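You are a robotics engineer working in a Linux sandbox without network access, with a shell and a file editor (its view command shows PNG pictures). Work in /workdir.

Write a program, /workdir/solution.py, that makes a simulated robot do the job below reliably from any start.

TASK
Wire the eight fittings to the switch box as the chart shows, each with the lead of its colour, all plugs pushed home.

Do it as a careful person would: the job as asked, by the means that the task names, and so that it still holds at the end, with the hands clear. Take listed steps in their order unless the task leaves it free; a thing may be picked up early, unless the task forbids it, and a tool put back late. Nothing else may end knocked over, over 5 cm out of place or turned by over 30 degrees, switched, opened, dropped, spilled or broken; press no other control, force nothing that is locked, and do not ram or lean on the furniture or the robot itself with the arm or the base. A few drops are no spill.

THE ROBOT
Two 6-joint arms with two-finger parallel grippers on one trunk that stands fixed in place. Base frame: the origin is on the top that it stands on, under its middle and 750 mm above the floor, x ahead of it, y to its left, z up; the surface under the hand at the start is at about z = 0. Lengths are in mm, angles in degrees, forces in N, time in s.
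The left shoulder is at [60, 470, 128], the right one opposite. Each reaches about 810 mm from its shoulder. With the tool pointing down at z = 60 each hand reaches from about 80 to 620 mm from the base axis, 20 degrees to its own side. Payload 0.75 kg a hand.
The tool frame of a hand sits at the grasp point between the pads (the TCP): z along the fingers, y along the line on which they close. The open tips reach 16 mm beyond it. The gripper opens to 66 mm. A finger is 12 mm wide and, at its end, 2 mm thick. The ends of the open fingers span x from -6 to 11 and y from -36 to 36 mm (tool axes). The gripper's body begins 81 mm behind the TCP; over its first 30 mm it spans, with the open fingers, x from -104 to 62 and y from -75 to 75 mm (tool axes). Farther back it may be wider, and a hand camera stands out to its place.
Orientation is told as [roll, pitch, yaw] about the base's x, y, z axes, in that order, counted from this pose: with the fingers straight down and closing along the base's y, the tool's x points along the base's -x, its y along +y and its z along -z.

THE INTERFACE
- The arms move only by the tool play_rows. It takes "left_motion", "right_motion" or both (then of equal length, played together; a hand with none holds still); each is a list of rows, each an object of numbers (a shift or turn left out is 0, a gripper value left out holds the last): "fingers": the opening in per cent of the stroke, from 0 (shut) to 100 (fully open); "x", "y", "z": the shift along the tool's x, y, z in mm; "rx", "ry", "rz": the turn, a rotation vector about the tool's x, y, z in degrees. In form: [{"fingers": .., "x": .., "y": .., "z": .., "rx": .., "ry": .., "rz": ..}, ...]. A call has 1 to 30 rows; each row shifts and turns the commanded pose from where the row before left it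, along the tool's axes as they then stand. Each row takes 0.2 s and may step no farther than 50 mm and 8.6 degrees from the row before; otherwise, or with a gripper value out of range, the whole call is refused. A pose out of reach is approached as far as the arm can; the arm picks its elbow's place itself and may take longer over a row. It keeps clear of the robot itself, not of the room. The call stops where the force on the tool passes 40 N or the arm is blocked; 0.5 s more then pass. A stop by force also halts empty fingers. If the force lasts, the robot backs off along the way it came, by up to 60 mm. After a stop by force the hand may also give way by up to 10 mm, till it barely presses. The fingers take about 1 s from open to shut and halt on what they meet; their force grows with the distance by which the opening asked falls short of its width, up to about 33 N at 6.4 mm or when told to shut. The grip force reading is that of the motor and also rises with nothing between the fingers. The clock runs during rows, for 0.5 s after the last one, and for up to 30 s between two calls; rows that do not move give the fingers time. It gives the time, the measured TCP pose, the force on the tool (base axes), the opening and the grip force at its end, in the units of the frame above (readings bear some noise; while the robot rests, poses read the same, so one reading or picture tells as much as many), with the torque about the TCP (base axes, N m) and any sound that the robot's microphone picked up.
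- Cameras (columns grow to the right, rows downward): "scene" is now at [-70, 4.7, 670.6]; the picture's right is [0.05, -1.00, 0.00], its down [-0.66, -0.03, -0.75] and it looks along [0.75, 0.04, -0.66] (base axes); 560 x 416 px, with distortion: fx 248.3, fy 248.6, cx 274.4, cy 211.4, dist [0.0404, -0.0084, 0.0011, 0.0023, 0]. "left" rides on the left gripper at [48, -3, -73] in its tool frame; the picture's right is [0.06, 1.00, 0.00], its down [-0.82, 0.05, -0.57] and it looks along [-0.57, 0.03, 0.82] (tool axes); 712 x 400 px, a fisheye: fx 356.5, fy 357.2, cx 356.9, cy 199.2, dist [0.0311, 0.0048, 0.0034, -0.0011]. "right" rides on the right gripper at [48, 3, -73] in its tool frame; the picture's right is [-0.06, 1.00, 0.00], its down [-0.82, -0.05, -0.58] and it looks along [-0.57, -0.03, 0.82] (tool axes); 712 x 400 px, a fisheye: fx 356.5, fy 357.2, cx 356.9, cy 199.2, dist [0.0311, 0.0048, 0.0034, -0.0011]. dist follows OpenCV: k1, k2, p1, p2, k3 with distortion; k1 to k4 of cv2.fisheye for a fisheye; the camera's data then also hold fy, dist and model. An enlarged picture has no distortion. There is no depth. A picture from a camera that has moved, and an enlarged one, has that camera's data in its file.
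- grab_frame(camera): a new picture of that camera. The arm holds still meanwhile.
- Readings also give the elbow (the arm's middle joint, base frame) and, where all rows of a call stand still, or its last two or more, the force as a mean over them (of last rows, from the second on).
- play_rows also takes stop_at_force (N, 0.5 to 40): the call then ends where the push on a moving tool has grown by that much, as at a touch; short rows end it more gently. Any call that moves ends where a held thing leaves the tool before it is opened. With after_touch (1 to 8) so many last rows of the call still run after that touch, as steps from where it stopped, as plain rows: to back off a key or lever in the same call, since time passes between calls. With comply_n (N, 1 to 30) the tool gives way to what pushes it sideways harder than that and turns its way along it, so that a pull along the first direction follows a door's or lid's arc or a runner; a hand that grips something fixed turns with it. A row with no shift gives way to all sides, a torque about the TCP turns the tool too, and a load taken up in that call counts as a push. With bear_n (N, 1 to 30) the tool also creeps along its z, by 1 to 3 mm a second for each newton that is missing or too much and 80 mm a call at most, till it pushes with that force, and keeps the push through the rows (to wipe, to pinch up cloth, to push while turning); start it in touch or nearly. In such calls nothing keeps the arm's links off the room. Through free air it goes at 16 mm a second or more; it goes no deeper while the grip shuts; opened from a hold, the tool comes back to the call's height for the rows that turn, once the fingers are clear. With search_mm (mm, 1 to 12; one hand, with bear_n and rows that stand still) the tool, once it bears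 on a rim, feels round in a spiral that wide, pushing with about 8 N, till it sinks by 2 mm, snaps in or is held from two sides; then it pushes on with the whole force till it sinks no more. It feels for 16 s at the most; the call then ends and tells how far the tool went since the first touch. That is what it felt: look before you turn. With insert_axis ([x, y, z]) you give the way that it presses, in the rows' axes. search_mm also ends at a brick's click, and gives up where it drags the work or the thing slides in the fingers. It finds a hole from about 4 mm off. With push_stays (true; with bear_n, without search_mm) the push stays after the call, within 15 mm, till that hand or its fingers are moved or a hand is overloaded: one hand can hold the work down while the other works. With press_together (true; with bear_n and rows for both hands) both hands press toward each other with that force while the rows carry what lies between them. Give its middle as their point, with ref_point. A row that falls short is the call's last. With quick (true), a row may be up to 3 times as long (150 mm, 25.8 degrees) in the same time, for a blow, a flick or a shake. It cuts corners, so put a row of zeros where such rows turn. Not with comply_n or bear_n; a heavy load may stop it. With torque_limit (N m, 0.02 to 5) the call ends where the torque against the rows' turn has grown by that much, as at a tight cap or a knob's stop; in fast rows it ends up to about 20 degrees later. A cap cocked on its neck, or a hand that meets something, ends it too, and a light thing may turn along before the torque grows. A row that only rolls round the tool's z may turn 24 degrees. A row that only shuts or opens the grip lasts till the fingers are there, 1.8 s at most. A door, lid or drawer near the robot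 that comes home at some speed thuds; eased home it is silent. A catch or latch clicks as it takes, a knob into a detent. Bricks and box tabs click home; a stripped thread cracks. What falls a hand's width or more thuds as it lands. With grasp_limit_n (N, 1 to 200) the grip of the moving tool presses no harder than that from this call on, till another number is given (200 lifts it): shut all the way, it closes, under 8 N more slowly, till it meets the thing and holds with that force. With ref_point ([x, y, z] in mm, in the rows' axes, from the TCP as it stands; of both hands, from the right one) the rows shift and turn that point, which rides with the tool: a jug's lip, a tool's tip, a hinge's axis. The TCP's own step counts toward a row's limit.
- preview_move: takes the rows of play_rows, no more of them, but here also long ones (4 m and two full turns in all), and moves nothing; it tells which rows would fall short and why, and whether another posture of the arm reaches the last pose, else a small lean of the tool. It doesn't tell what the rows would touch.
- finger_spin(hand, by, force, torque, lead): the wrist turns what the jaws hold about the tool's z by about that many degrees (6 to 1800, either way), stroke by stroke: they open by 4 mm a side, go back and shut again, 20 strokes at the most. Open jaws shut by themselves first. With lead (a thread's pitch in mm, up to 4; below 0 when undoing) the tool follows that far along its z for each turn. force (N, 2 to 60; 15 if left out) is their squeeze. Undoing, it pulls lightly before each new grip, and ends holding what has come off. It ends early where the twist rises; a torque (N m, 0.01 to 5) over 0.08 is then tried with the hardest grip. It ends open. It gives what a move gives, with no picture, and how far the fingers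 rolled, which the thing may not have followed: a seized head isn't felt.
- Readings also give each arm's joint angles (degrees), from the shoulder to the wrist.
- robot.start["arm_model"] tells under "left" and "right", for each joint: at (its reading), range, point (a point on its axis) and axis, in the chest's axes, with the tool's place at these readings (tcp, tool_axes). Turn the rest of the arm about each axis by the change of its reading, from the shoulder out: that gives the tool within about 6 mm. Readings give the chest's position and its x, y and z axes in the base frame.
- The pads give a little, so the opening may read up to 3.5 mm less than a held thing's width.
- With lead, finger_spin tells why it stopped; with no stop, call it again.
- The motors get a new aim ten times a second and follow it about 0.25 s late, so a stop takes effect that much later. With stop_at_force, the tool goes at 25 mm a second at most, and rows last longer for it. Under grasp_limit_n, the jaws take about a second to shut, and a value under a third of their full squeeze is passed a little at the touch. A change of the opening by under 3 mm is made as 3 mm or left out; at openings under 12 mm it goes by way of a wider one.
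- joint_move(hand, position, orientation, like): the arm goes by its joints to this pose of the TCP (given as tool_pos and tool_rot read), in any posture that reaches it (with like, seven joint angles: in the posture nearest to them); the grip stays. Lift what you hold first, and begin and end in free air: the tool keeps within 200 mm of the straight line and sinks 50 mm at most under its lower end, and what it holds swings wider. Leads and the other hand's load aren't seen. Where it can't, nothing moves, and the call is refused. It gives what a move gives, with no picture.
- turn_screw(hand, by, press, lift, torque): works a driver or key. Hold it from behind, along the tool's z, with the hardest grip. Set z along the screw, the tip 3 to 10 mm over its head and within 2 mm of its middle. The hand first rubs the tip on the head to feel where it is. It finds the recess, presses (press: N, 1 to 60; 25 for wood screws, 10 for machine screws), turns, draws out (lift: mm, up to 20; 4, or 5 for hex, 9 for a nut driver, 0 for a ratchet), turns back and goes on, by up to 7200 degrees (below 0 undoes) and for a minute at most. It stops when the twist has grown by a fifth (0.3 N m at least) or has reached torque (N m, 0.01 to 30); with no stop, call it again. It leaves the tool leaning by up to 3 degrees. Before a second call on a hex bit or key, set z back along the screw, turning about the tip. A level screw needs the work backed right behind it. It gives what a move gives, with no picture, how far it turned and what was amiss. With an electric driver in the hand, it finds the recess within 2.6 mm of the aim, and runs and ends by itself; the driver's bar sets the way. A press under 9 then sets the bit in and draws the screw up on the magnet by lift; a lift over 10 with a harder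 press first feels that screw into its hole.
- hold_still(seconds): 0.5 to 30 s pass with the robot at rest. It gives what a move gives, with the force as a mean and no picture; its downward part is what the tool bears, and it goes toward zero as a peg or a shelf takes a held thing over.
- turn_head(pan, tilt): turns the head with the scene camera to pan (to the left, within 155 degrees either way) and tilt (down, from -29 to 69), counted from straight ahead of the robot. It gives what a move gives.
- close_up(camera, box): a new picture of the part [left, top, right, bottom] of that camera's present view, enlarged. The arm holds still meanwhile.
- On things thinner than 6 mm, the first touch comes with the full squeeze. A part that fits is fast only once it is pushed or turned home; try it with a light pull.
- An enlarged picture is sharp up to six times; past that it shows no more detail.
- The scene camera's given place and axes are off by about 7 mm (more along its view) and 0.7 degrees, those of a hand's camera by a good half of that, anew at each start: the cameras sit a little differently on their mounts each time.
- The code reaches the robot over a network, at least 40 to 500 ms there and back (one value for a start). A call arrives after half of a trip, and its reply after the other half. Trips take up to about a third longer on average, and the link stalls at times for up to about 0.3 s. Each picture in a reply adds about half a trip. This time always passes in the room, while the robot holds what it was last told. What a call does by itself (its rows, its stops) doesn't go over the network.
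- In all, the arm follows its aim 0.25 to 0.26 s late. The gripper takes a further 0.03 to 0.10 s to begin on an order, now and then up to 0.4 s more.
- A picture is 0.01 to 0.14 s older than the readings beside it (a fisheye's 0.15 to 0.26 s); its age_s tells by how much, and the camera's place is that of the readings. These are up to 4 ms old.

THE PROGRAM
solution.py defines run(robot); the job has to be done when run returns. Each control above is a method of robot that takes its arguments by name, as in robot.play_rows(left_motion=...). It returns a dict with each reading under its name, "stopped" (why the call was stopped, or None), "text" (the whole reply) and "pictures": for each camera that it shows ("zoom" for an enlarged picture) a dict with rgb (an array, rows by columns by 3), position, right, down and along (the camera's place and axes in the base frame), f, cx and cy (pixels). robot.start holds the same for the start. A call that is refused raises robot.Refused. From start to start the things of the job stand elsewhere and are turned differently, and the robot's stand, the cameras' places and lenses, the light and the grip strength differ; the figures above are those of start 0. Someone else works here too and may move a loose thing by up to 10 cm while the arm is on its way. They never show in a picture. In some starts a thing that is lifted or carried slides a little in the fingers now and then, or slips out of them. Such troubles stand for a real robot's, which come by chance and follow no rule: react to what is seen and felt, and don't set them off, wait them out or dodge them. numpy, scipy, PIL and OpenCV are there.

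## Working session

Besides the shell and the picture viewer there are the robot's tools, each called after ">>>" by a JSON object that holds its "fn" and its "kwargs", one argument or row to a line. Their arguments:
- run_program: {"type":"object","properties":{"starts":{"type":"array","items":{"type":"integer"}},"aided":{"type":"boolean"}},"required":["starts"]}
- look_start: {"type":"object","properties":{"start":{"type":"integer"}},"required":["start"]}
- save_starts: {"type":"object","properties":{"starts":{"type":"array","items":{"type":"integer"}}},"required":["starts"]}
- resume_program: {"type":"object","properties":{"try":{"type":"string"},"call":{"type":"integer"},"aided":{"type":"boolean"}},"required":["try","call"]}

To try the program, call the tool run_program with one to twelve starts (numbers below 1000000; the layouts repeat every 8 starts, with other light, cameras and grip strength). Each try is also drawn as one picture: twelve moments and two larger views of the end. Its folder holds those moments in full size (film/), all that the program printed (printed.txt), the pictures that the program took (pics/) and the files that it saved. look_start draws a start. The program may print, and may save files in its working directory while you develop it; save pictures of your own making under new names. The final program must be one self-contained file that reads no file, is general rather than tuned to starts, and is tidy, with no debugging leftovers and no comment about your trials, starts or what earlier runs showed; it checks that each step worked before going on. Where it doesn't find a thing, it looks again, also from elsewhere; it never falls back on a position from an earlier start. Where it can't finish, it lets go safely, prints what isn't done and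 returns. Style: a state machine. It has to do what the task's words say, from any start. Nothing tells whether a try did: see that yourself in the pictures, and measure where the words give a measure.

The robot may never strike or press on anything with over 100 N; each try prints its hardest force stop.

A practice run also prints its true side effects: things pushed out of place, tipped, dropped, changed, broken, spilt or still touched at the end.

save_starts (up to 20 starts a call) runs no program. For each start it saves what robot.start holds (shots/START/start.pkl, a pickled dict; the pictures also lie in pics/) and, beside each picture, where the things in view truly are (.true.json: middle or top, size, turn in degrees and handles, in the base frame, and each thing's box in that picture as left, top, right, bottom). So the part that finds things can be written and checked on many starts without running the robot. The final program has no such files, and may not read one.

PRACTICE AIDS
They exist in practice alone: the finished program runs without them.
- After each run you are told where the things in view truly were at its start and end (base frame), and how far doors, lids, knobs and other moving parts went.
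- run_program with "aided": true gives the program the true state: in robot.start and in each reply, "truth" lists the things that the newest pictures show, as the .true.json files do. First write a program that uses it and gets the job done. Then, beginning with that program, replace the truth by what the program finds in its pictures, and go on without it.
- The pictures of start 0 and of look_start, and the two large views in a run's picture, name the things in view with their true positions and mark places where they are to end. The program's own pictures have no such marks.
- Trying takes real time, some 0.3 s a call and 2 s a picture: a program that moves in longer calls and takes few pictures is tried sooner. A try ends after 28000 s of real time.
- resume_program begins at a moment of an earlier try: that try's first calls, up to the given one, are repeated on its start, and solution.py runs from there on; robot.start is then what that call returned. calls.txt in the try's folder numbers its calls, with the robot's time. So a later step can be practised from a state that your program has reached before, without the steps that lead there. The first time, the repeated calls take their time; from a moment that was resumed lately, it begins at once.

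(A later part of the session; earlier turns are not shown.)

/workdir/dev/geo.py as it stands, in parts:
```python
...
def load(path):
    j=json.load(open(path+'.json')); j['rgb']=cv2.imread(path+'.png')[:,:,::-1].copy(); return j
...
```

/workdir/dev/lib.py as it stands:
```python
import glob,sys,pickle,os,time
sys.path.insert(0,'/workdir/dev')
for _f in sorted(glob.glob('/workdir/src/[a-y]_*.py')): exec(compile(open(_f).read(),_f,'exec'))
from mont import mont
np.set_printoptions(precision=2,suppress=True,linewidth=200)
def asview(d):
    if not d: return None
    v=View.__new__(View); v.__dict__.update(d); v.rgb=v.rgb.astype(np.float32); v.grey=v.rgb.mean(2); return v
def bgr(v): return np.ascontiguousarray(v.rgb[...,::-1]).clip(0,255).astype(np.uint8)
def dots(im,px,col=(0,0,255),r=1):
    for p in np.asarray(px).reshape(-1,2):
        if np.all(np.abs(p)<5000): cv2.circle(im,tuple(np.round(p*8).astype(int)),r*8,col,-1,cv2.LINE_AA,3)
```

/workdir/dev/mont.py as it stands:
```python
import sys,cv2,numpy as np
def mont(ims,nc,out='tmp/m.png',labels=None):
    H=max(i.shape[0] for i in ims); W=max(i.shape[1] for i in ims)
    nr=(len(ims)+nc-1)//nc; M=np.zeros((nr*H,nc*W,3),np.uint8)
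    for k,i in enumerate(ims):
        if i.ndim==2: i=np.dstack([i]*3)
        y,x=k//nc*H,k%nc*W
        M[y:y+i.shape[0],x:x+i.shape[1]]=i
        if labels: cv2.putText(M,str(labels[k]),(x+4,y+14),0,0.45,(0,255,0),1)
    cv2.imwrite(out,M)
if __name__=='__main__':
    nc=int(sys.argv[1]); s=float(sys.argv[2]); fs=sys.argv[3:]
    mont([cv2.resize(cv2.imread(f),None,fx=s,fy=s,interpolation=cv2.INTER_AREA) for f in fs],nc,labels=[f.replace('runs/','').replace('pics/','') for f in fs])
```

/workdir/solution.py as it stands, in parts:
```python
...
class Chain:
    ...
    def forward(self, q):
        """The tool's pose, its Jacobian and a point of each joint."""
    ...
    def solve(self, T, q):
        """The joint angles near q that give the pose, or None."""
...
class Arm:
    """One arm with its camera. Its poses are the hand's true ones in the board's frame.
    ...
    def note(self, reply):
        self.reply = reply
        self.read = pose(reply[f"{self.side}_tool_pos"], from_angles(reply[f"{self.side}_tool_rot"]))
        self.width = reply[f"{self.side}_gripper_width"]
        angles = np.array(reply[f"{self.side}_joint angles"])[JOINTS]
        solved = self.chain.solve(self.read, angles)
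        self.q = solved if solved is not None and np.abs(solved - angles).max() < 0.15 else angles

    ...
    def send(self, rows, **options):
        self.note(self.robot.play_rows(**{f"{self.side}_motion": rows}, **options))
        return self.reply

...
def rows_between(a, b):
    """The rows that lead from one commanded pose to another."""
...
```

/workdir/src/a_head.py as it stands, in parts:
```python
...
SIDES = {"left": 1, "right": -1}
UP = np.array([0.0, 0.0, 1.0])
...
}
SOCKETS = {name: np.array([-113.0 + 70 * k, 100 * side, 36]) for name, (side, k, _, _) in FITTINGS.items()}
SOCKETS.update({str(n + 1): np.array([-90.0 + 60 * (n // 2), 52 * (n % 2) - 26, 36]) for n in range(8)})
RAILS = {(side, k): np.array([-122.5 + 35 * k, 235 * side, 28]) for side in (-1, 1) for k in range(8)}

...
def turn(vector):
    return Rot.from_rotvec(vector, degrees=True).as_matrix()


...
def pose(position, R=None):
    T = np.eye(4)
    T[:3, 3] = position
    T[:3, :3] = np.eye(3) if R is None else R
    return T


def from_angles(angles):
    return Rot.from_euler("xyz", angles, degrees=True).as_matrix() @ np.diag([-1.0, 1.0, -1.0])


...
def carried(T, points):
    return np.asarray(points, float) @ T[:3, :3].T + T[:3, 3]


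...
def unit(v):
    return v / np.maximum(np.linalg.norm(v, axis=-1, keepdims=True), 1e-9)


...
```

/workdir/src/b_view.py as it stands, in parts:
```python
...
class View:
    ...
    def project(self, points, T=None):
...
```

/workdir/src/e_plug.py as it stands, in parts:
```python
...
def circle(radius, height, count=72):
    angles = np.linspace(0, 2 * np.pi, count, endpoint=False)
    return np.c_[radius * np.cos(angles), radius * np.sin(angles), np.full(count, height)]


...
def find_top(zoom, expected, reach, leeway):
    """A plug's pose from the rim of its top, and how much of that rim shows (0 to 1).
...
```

View /workdir/tmp/m.png

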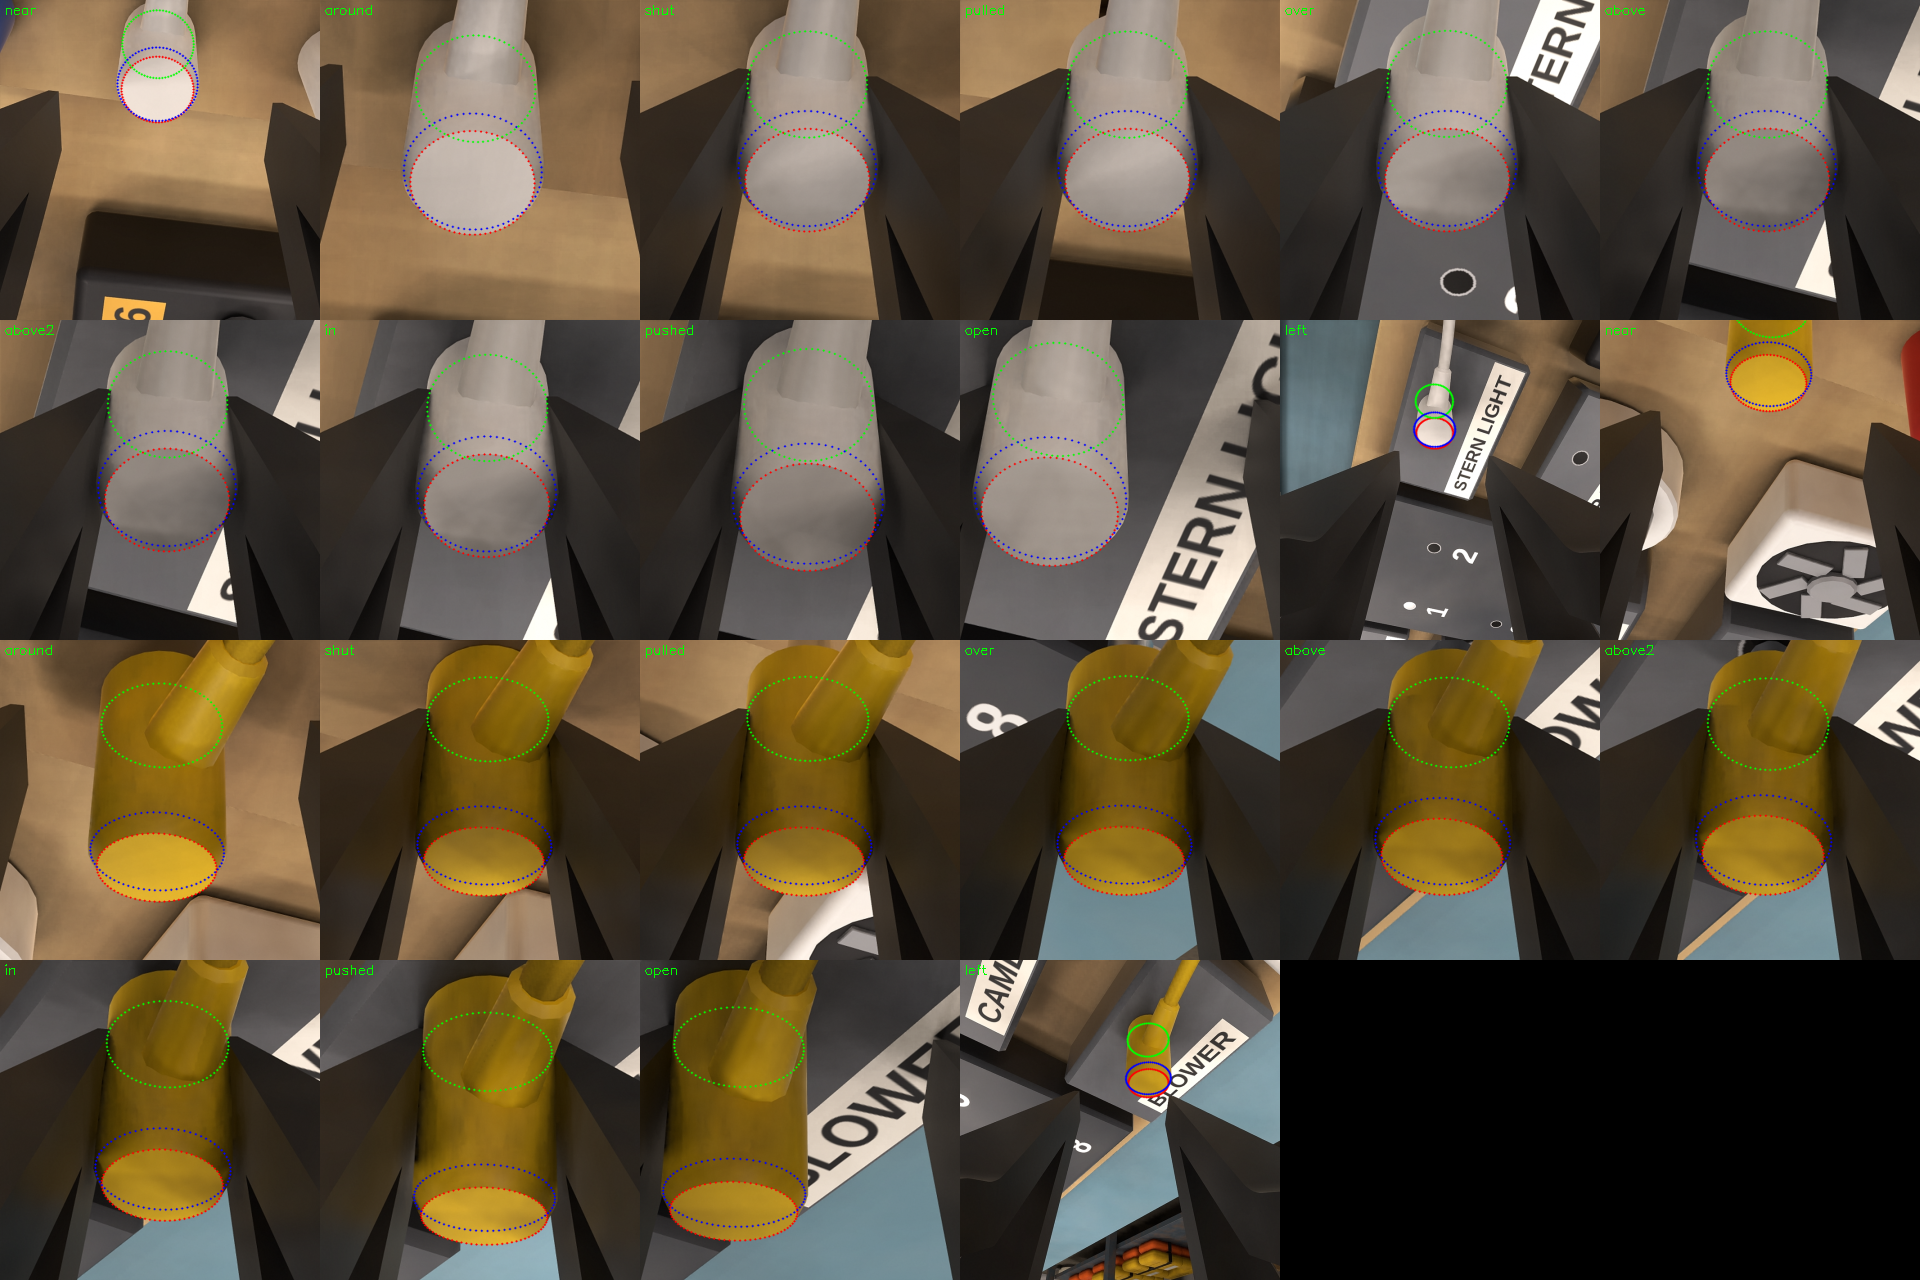

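```bash
cd /workdir; grep -E "^search|^push " runs/014_start4/printed.txt | cut -c100-; python3 - <<'E'
import json,glob
for f in glob.glob('/workdir/shots/4/pics/*.true.json'):
    j=json.load(open(f)); 
    for t in (j if isinstance(j,list) else j.get('things',j))[:4]: print(t)
E
cat > dev/t_geo.py <<'E'
exec(open('/workdir/dev/lib.py').read())
log=pickle.load(open('runs/014_start4/log.pkl','rb')); ims=[]
TOP_RADIUS=6.0
for i in (len(log)-11,len(log)-10,len(log)-2,len(log)-1):
    tag,hand,mount,v,z=log[i]; z=asview(z)
    P=pose(RAILS[1,5] if tag in('around','shut') else SOCKETS['BLOWER']+4*UP,turn([0,0,90]))
    T,s=find_top(z,P,7,[4,4,1.5,2,2]); print(tag,T[:3,3]+20*UP,np.degrees(T[:2,2]))
    im=bgr(z)
    for h,c in((-3,(0,0,255)),(-4,(0,255,0)),(-5,(255,0,0)),(-6,(255,255,255))): dots(im,z.project(carried(T,circle(6.8,h))),c,1)
    dots(im,z.project(carried(T,circle(7,17))),(0,0,255),1)
    b=np.array([0,1,0.]) if tag in('around','shut') else unit(np.array([-.25,1,0]))
    o=T[:3,3]+20*UP
    for d,r in((6,3.6),(19,2.8)):
        c=circle(r,0,36); dots(im,z.project(o-11*UP+b*d+c[:,:1]*np.cross(b,UP)+c[:,1:2]*UP),(255,255,0),1)
    ims.append(im)
mont(ims,2)
E
python3 dev/t_geo.py
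```

```text
row 10 (left hand): it sank and bears again, or is held from two sides; the commanded pose is now the measured one ["left joints allow a turn about the tool's z of: [140.0, -200.0]", 'the left tool went since the first touch: [-1.9, -0.9, -9.7]', 'heard: snap', 'stopped in row 10 (left hand): it sank and bears again, or is held from two sides; the commanded pose is now the measured one']
 joints allow a turn about the tool's z of: [140.0, -200.0]"]
s allow a turn about the tool's z of: [140.0, -210.0]", 'the left tool went since the first touch: [-0.2, -1.2, -5.5]']
s allow a turn about the tool's z of: [140.0, -210.0]", 'heard: snap']
{'name': 'grey lead', 'centre': [495.0, -306.0, 21.0], 'corners': [[512.0, -229.0, 36.0], [478.0, -229.0, 36.0], [480.0, -374.0, 14.0], [509.0, -373.0, 14.0]], 'top_z': 36.0, 'box': [341, 200, 380, 211]}
{'name': 'grey plug', 'centre': [512.0, -217.0, 31.0], 'size': [27.0, 14.0, 34.0], 'yaw': -90.0, 'tilt': 0, 'foot_top_z': [15.0, 48.0]}
{'name': 'grey plug', 'centre': [478.0, -217.0, 31.0], 'size': [27.0, 14.0, 34.0], 'yaw': -90.0, 'tilt': 0, 'foot_top_z': [15.0, 48.0]}
{'name': 'orange lead', 'centre': [355.0, -306.0, 21.0], 'corners': [[372.0, -229.0, 36.0], [338.0, -229.0, 36.0], [346.0, -375.0, 14.0], [371.0, -368.0, 14.0]], 'top_z': 36.0, 'box': [347, 229, 392, 245]}
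{'name': 'grey lead', 'centre': [495.0, -306.0, 21.0], 'corners': [[512.0, -229.0, 36.0], [478.0, -229.0, 36.0], [480.0, -374.0, 14.0], [509.0, -373.0, 14.0]], 'top_z': 36.0, 'box': [152, 216, 246, 250]}
{'name': 'grey plug', 'centre': [512.0, -217.0, 31.0], 'size': [27.0, 14.0, 34.0], 'yaw': -90.0, 'tilt': 0, 'foot_top_z': [15.0, 48.0], 'box': [246, 235, 275, 261]}
{'name': 'grey plug', 'centre': [478.0, -217.0, 31.0], 'size': [27.0, 14.0, 34.0], 'yaw': -90.0, 'tilt': 0, 'foot_top_z': [15.0, 48.0], 'box': [237, 205, 268, 234]}
{'name': 'orange lead', 'centre': [355.0, -306.0, 21.0], 'corners': [[372.0, -229.0, 36.0], [338.0, -229.0, 36.0], [346.0, -375.0, 14.0], [371.0, -368.0, 14.0]], 'top_z': 36.0, 'box': [74, 58, 214, 129]}
{'name': 'grey lead', 'centre': [495.0, -306.0, 21.0], 'corners': [[512.0, -229.0, 36.0], [478.0, -229.0, 36.0], [480.0, -374.0, 14.0], [509.0, -373.0, 14.0]], 'top_z': 36.0, 'box': [-6, 161, 59, 209]}
{'name': 'grey plug', 'centre': [512.0, -217.0, 31.0], 'size': [27.0, 14.0, 34.0], 'yaw': -90.0, 'tilt': 0, 'foot_top_z': [15.0, 48.0]}
{'name': 'grey plug', 'centre': [478.0, -217.0, 31.0], 'size': [27.0, 14.0, 34.0], 'yaw': -90.0, 'tilt': 0, 'foot_top_z': [15.0, 48.0], 'box': [50, 174, 74, 193]}
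{'name': 'orange lead', 'centre': [355.0, -306.0, 21.0], 'corners': [[372.0, -229.0, 36.0], [338.0, -229.0, 36.0], [346.0, -375.0, 14.0], [371.0, -368.0, 14.0]], 'top_z': 36.0, 'box': [-33, 48, 40, 115]}
near [ 97. 100.  60.] [0. 0.]
around [ 52.5  235.25  48.02] [-0.18  0.06]
open [97.37 99.7  60.4 ] [ 1.94 -1.47]
left [ 96.57 100.2   60.79] [ 1.49 -1.86]
```

View /workdir/tmp/m.png

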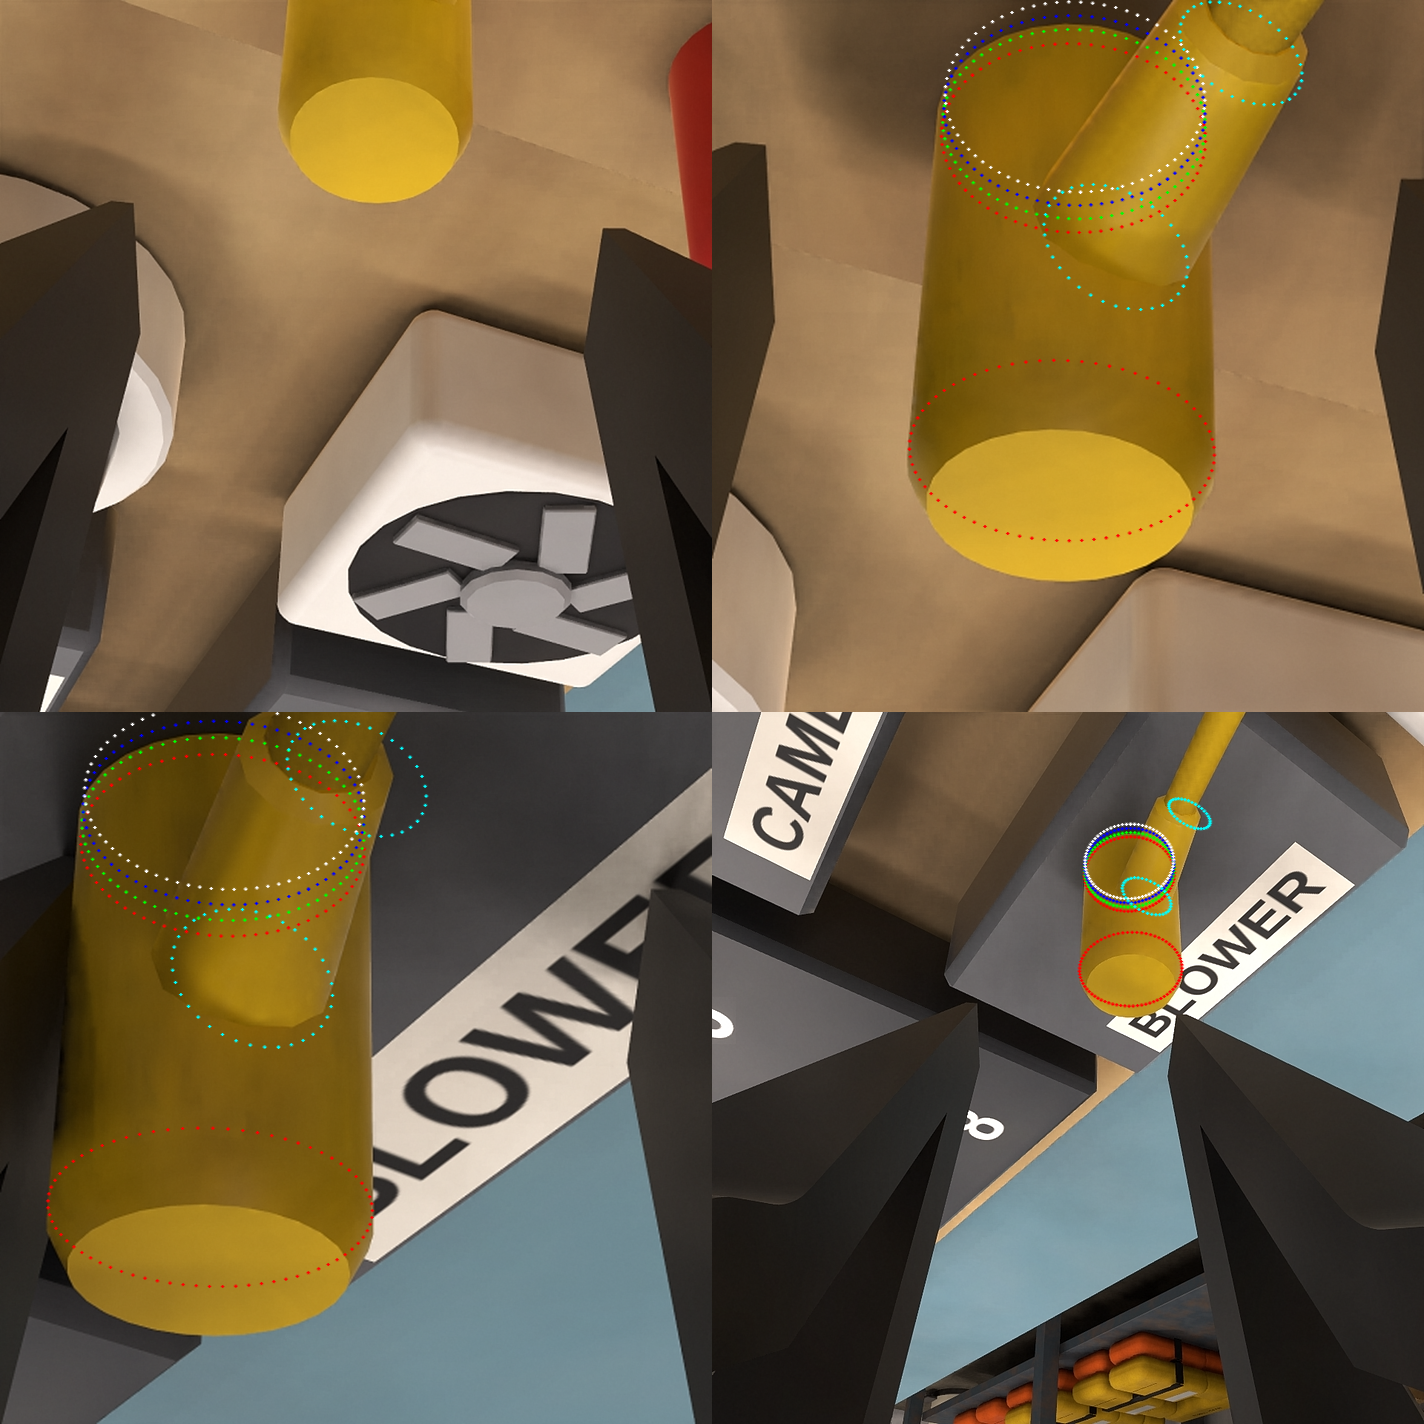

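```bash
cd /workdir; sed -i 's/^BARREL_HEIGHT, BARREL_RADIUS, PIN_LENGTH = .*/BARREL_HEIGHT, BARREL_RADIUS, TOP_RADIUS, PIN_LENGTH = 24.0, 7.0, 6.0, 9.5/; s/235 \* side, 28\]/235 * side, 24]/; s/100 \* side, 36\]/100 * side, 36.5]/; s/ - 26, 36\]/ - 26, 36.5]/' src/a_head.py; sed -i '/^TOP_RADIUS = 6.2/,+1d' src/e_plug.py
cat > dev/x2.py <<'E'

import pickle
def run(robot):
    log=[]; rng=np.random.default_rng(1)
    for side,p,o in (('left',[420,150,130],[0,0,-70]),('right',[540,-30,120],[0,-28,55])):
        a=Arm(robot,side); ch=a.chain
        a.note(robot.joint_move(hand=side,position=p,orientation=o))
        cmd=pose(p,from_angles(o)); q0=ch.solve(cmd,a.q); qc=q0; L=[(qc,a.q,0)]
        for k in range(90):
            if k%6==5: qn=qc
            else: qn=qc+rng.normal(size=6)*[.4,.8,.7,.4,.3,.5]*(rng.random(6)<.75)-0.15*(qc-q0)
            T=ch.forward(qn)[0]; n=2*(k>=45)
            a.send(rows_between(cmd,T)+[{'x':0.0}]*n); cmd=T; qc=qn; L.append((qc,a.q,n))
        log.append(L)
        robot.joint_move(hand=side,position=[380,350*SIDES[side],260],orientation=[0,0,0])
    pickle.dump(log,open('log.pkl','wb'))
E
cat src/[a-e]_*.py dev/x2.py > solution.py; python3 -c "import solution"
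```

```text
(no output)
```

>>> {"fn": "run_program", "kwargs": {
  "starts": [4]
}}

```text
start 4: the program ran to its end; ended at 212 s after 184 calls; force stops 0; side effects: none; picture: runs/015_start4/film.png
truly, at the start (base frame, mm): grey lead middle [495.0, -306.0, 21.0]; grey plug middle [512.0, -217.0, 31.0], turned -90.0 degrees; grey plug middle [478.0, -217.0, 31.0], turned -90.0 degrees; orange lead middle [355.0, -306.0, 21.0]; orange plug middle [372.0, -217.0, 31.0], turned -90.0 degrees; orange plug middle [338.0, -217.0, 31.0], turned -90.0 degrees; purple lead middle [565.0, -306.0, 21.0]; purple plug middle [582.0, -217.0, 31.0], turned -90.0 degrees; purple plug middle [548.0, -217.0, 31.0], turned -90.0 degrees; brown lead middle [425.0, -306.0, 21.0]; brown plug middle [442.0, -217.0, 31.0], turned -90.0 degrees; brown plug middle [408.0, -217.0, 31.0], turned -90.0 degrees; white lead middle [425.0, 356.0, 21.0]; white plug middle [443.0, 267.0, 31.0], turned 90.0 degrees; white plug middle [407.0, 267.0, 31.0], turned 90.0 degrees; red lead middle [565.0, 356.0, 21.0]
truly, at the end (base frame, mm): grey lead middle [495.0, -306.0, 21.0]; grey plug middle [512.0, -217.0, 31.0], turned -90.0 degrees; grey plug middle [478.0, -217.0, 31.0], turned -90.0 degrees; orange lead middle [355.0, -306.0, 21.0]; orange plug middle [372.0, -217.0, 31.0], turned -90.0 degrees; orange plug middle [338.0, -217.0, 31.0], turned -90.0 degrees; purple lead middle [565.0, -306.0, 21.0]; purple plug middle [582.0, -217.0, 31.0], turned -90.0 degrees; purple plug middle [548.0, -217.0, 31.0], turned -90.0 degrees; brown lead middle [425.0, -306.0, 21.0]; brown plug middle [442.0, -217.0, 31.0], turned -90.0 degrees; brown plug middle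 [408.0, -217.0, 31.0], turned -90.0 degrees; white lead middle [425.0, 356.0, 21.0]; white plug middle [443.0, 267.0, 31.0], turned 90.0 degrees; white plug middle [407.0, 267.0, 31.0], turned 90.0 degrees; red lead middle [565.0, 356.0, 21.0]
```

```bash
cd /workdir; cat > dev/an_fric2.py <<'E'
exec(open('/workdir/dev/lib.py').read())
log=pickle.load(open('runs/015_start4/log.pkl','rb'))
W=np.full((4*300,6*300,3),255,np.uint8)
for r,L in enumerate(log):
    qc,q,n=map(np.array,zip(*L)); dc=np.diff(qc,axis=0); dq=np.diff(q,axis=0); still=np.all(dc==0,1)
    print('still moves',np.abs(dq[still]).mean(0),'\n',dq[still][[0,1,2,-3,-2,-1]])
    for j in range(6):
        def sim(p):
            k,lo,hi=p; lead=qc[:-1,j]-q[:-1,j]; l2=lead+dc[:,j]*k
            l2=np.where(dc[:,j]>0,np.minimum(l2,hi),np.where(dc[:,j]<0,np.maximum(l2,lo),lead))
            return (qc[1:,j]-l2)-q[1:,j]
        e=qc[:,j]-q[:,j]
        f=least_squares(sim,[.7,np.percentile(e,10),np.percentile(e,90)]); print(r,j,f.x,'rms',f.fun.std().round(3),f.fun[:45].std().round(3),f.fun[45:].std().round(3),'nomove rms',dq[dc[:,j]==0,j].std().round(3))
        x=(qc[1:,j]-q[:-1,j]-e.mean())*70+150+j*300; y=r*600+150-dq[:,j]*70
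        cv2.line(W,(j*300,r*600+150),(j*300+290,r*600+150),(200,200,200))
        for a,b,d in zip(x,y,dc[:,j]): cv2.circle(W,(int(a),int(b)),2,(255,0,0) if d>0 else (0,0,255) if d<0 else (0,160,0),-1)
        cv2.line(W,(j*300,r*600+450),(j*300+290,r*600+450),(200,200,200))
        for a,b,d in zip(dc[:,j]*70+150+j*300,r*600+450-dq[:,j]*70,dc[:,j]): cv2.circle(W,(int(a),int(b)),2,(0,0,0),-1)
    # cartesian noise
cv2.imwrite('tmp/m.png',W)
E
python3 dev/an_fric2.py
```

```text
still moves [0.02 0.03 0.05 0.03 0.07 0.04] 
 [[ 0.01 -0.02  0.01  0.    0.01  0.01]
 [ 0.03  0.04 -0.1  -0.    0.06 -0.07]
 [ 0.03  0.04 -0.07 -0.    0.03  0.03]
 [ 0.01 -0.1   0.08 -0.04 -0.12  0.01]
 [ 0.01  0.04 -0.08  0.    0.04  0.01]
 [ 0.02  0.    0.02  0.   -0.02  0.02]]
0 0 [ 1.01 -0.34  0.37] rms 0.058 0.067 0.043 nomove rms 0.018
0 1 [ 1.   -1.89 -0.38] rms 0.087 0.093 0.081 nomove rms 0.037
0 2 [ 0.85 -1.2  -0.11] rms 0.124 0.14 0.105 nomove rms 0.056
0 3 [ 1.65 -0.02  0.18] rms 0.075 0.081 0.068 nomove rms 0.042
0 4 [11.34 -0.02  0.01] rms 0.136 0.139 0.131 nomove rms 0.092
0 5 [ 1.13 -0.32  0.21] rms 0.127 0.144 0.106 nomove rms 0.067
still moves [0.02 0.02 0.06 0.02 0.04 0.03] 
 [[ 0.03 -0.01  0.03 -0.01 -0.03  0.03]
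 [ 0.01  0.03 -0.08 -0.07  0.07  0.11]
 [ 0.02  0.02 -0.05 -0.01  0.03  0.03]
 [ 0.01 -0.03  0.12  0.   -0.09 -0.  ]
 [ 0.01  0.02 -0.04 -0.01  0.02  0.01]
 [-0.03 -0.    0.07 -0.05  0.06  0.01]]
1 0 [ 0.99 -0.24  0.27] rms 0.054 0.057 0.051 nomove rms 0.029
1 1 [ 1.02 -2.56 -0.57] rms 0.148 0.135 0.157 nomove rms 0.031
1 2 [ 0.53 -0.7   0.28] rms 0.345 0.294 0.386 nomove rms 0.069
1 3 [ 1.77 -0.05  0.21] rms 0.148 0.145 0.15 nomove rms 0.049
1 4 [ 0.77 -0.46 -0.24] rms 0.276 0.272 0.275 nomove rms 0.048
1 5 [ 0.91 -0.28  0.45] rms 0.147 0.137 0.151 nomove rms 0.037
```

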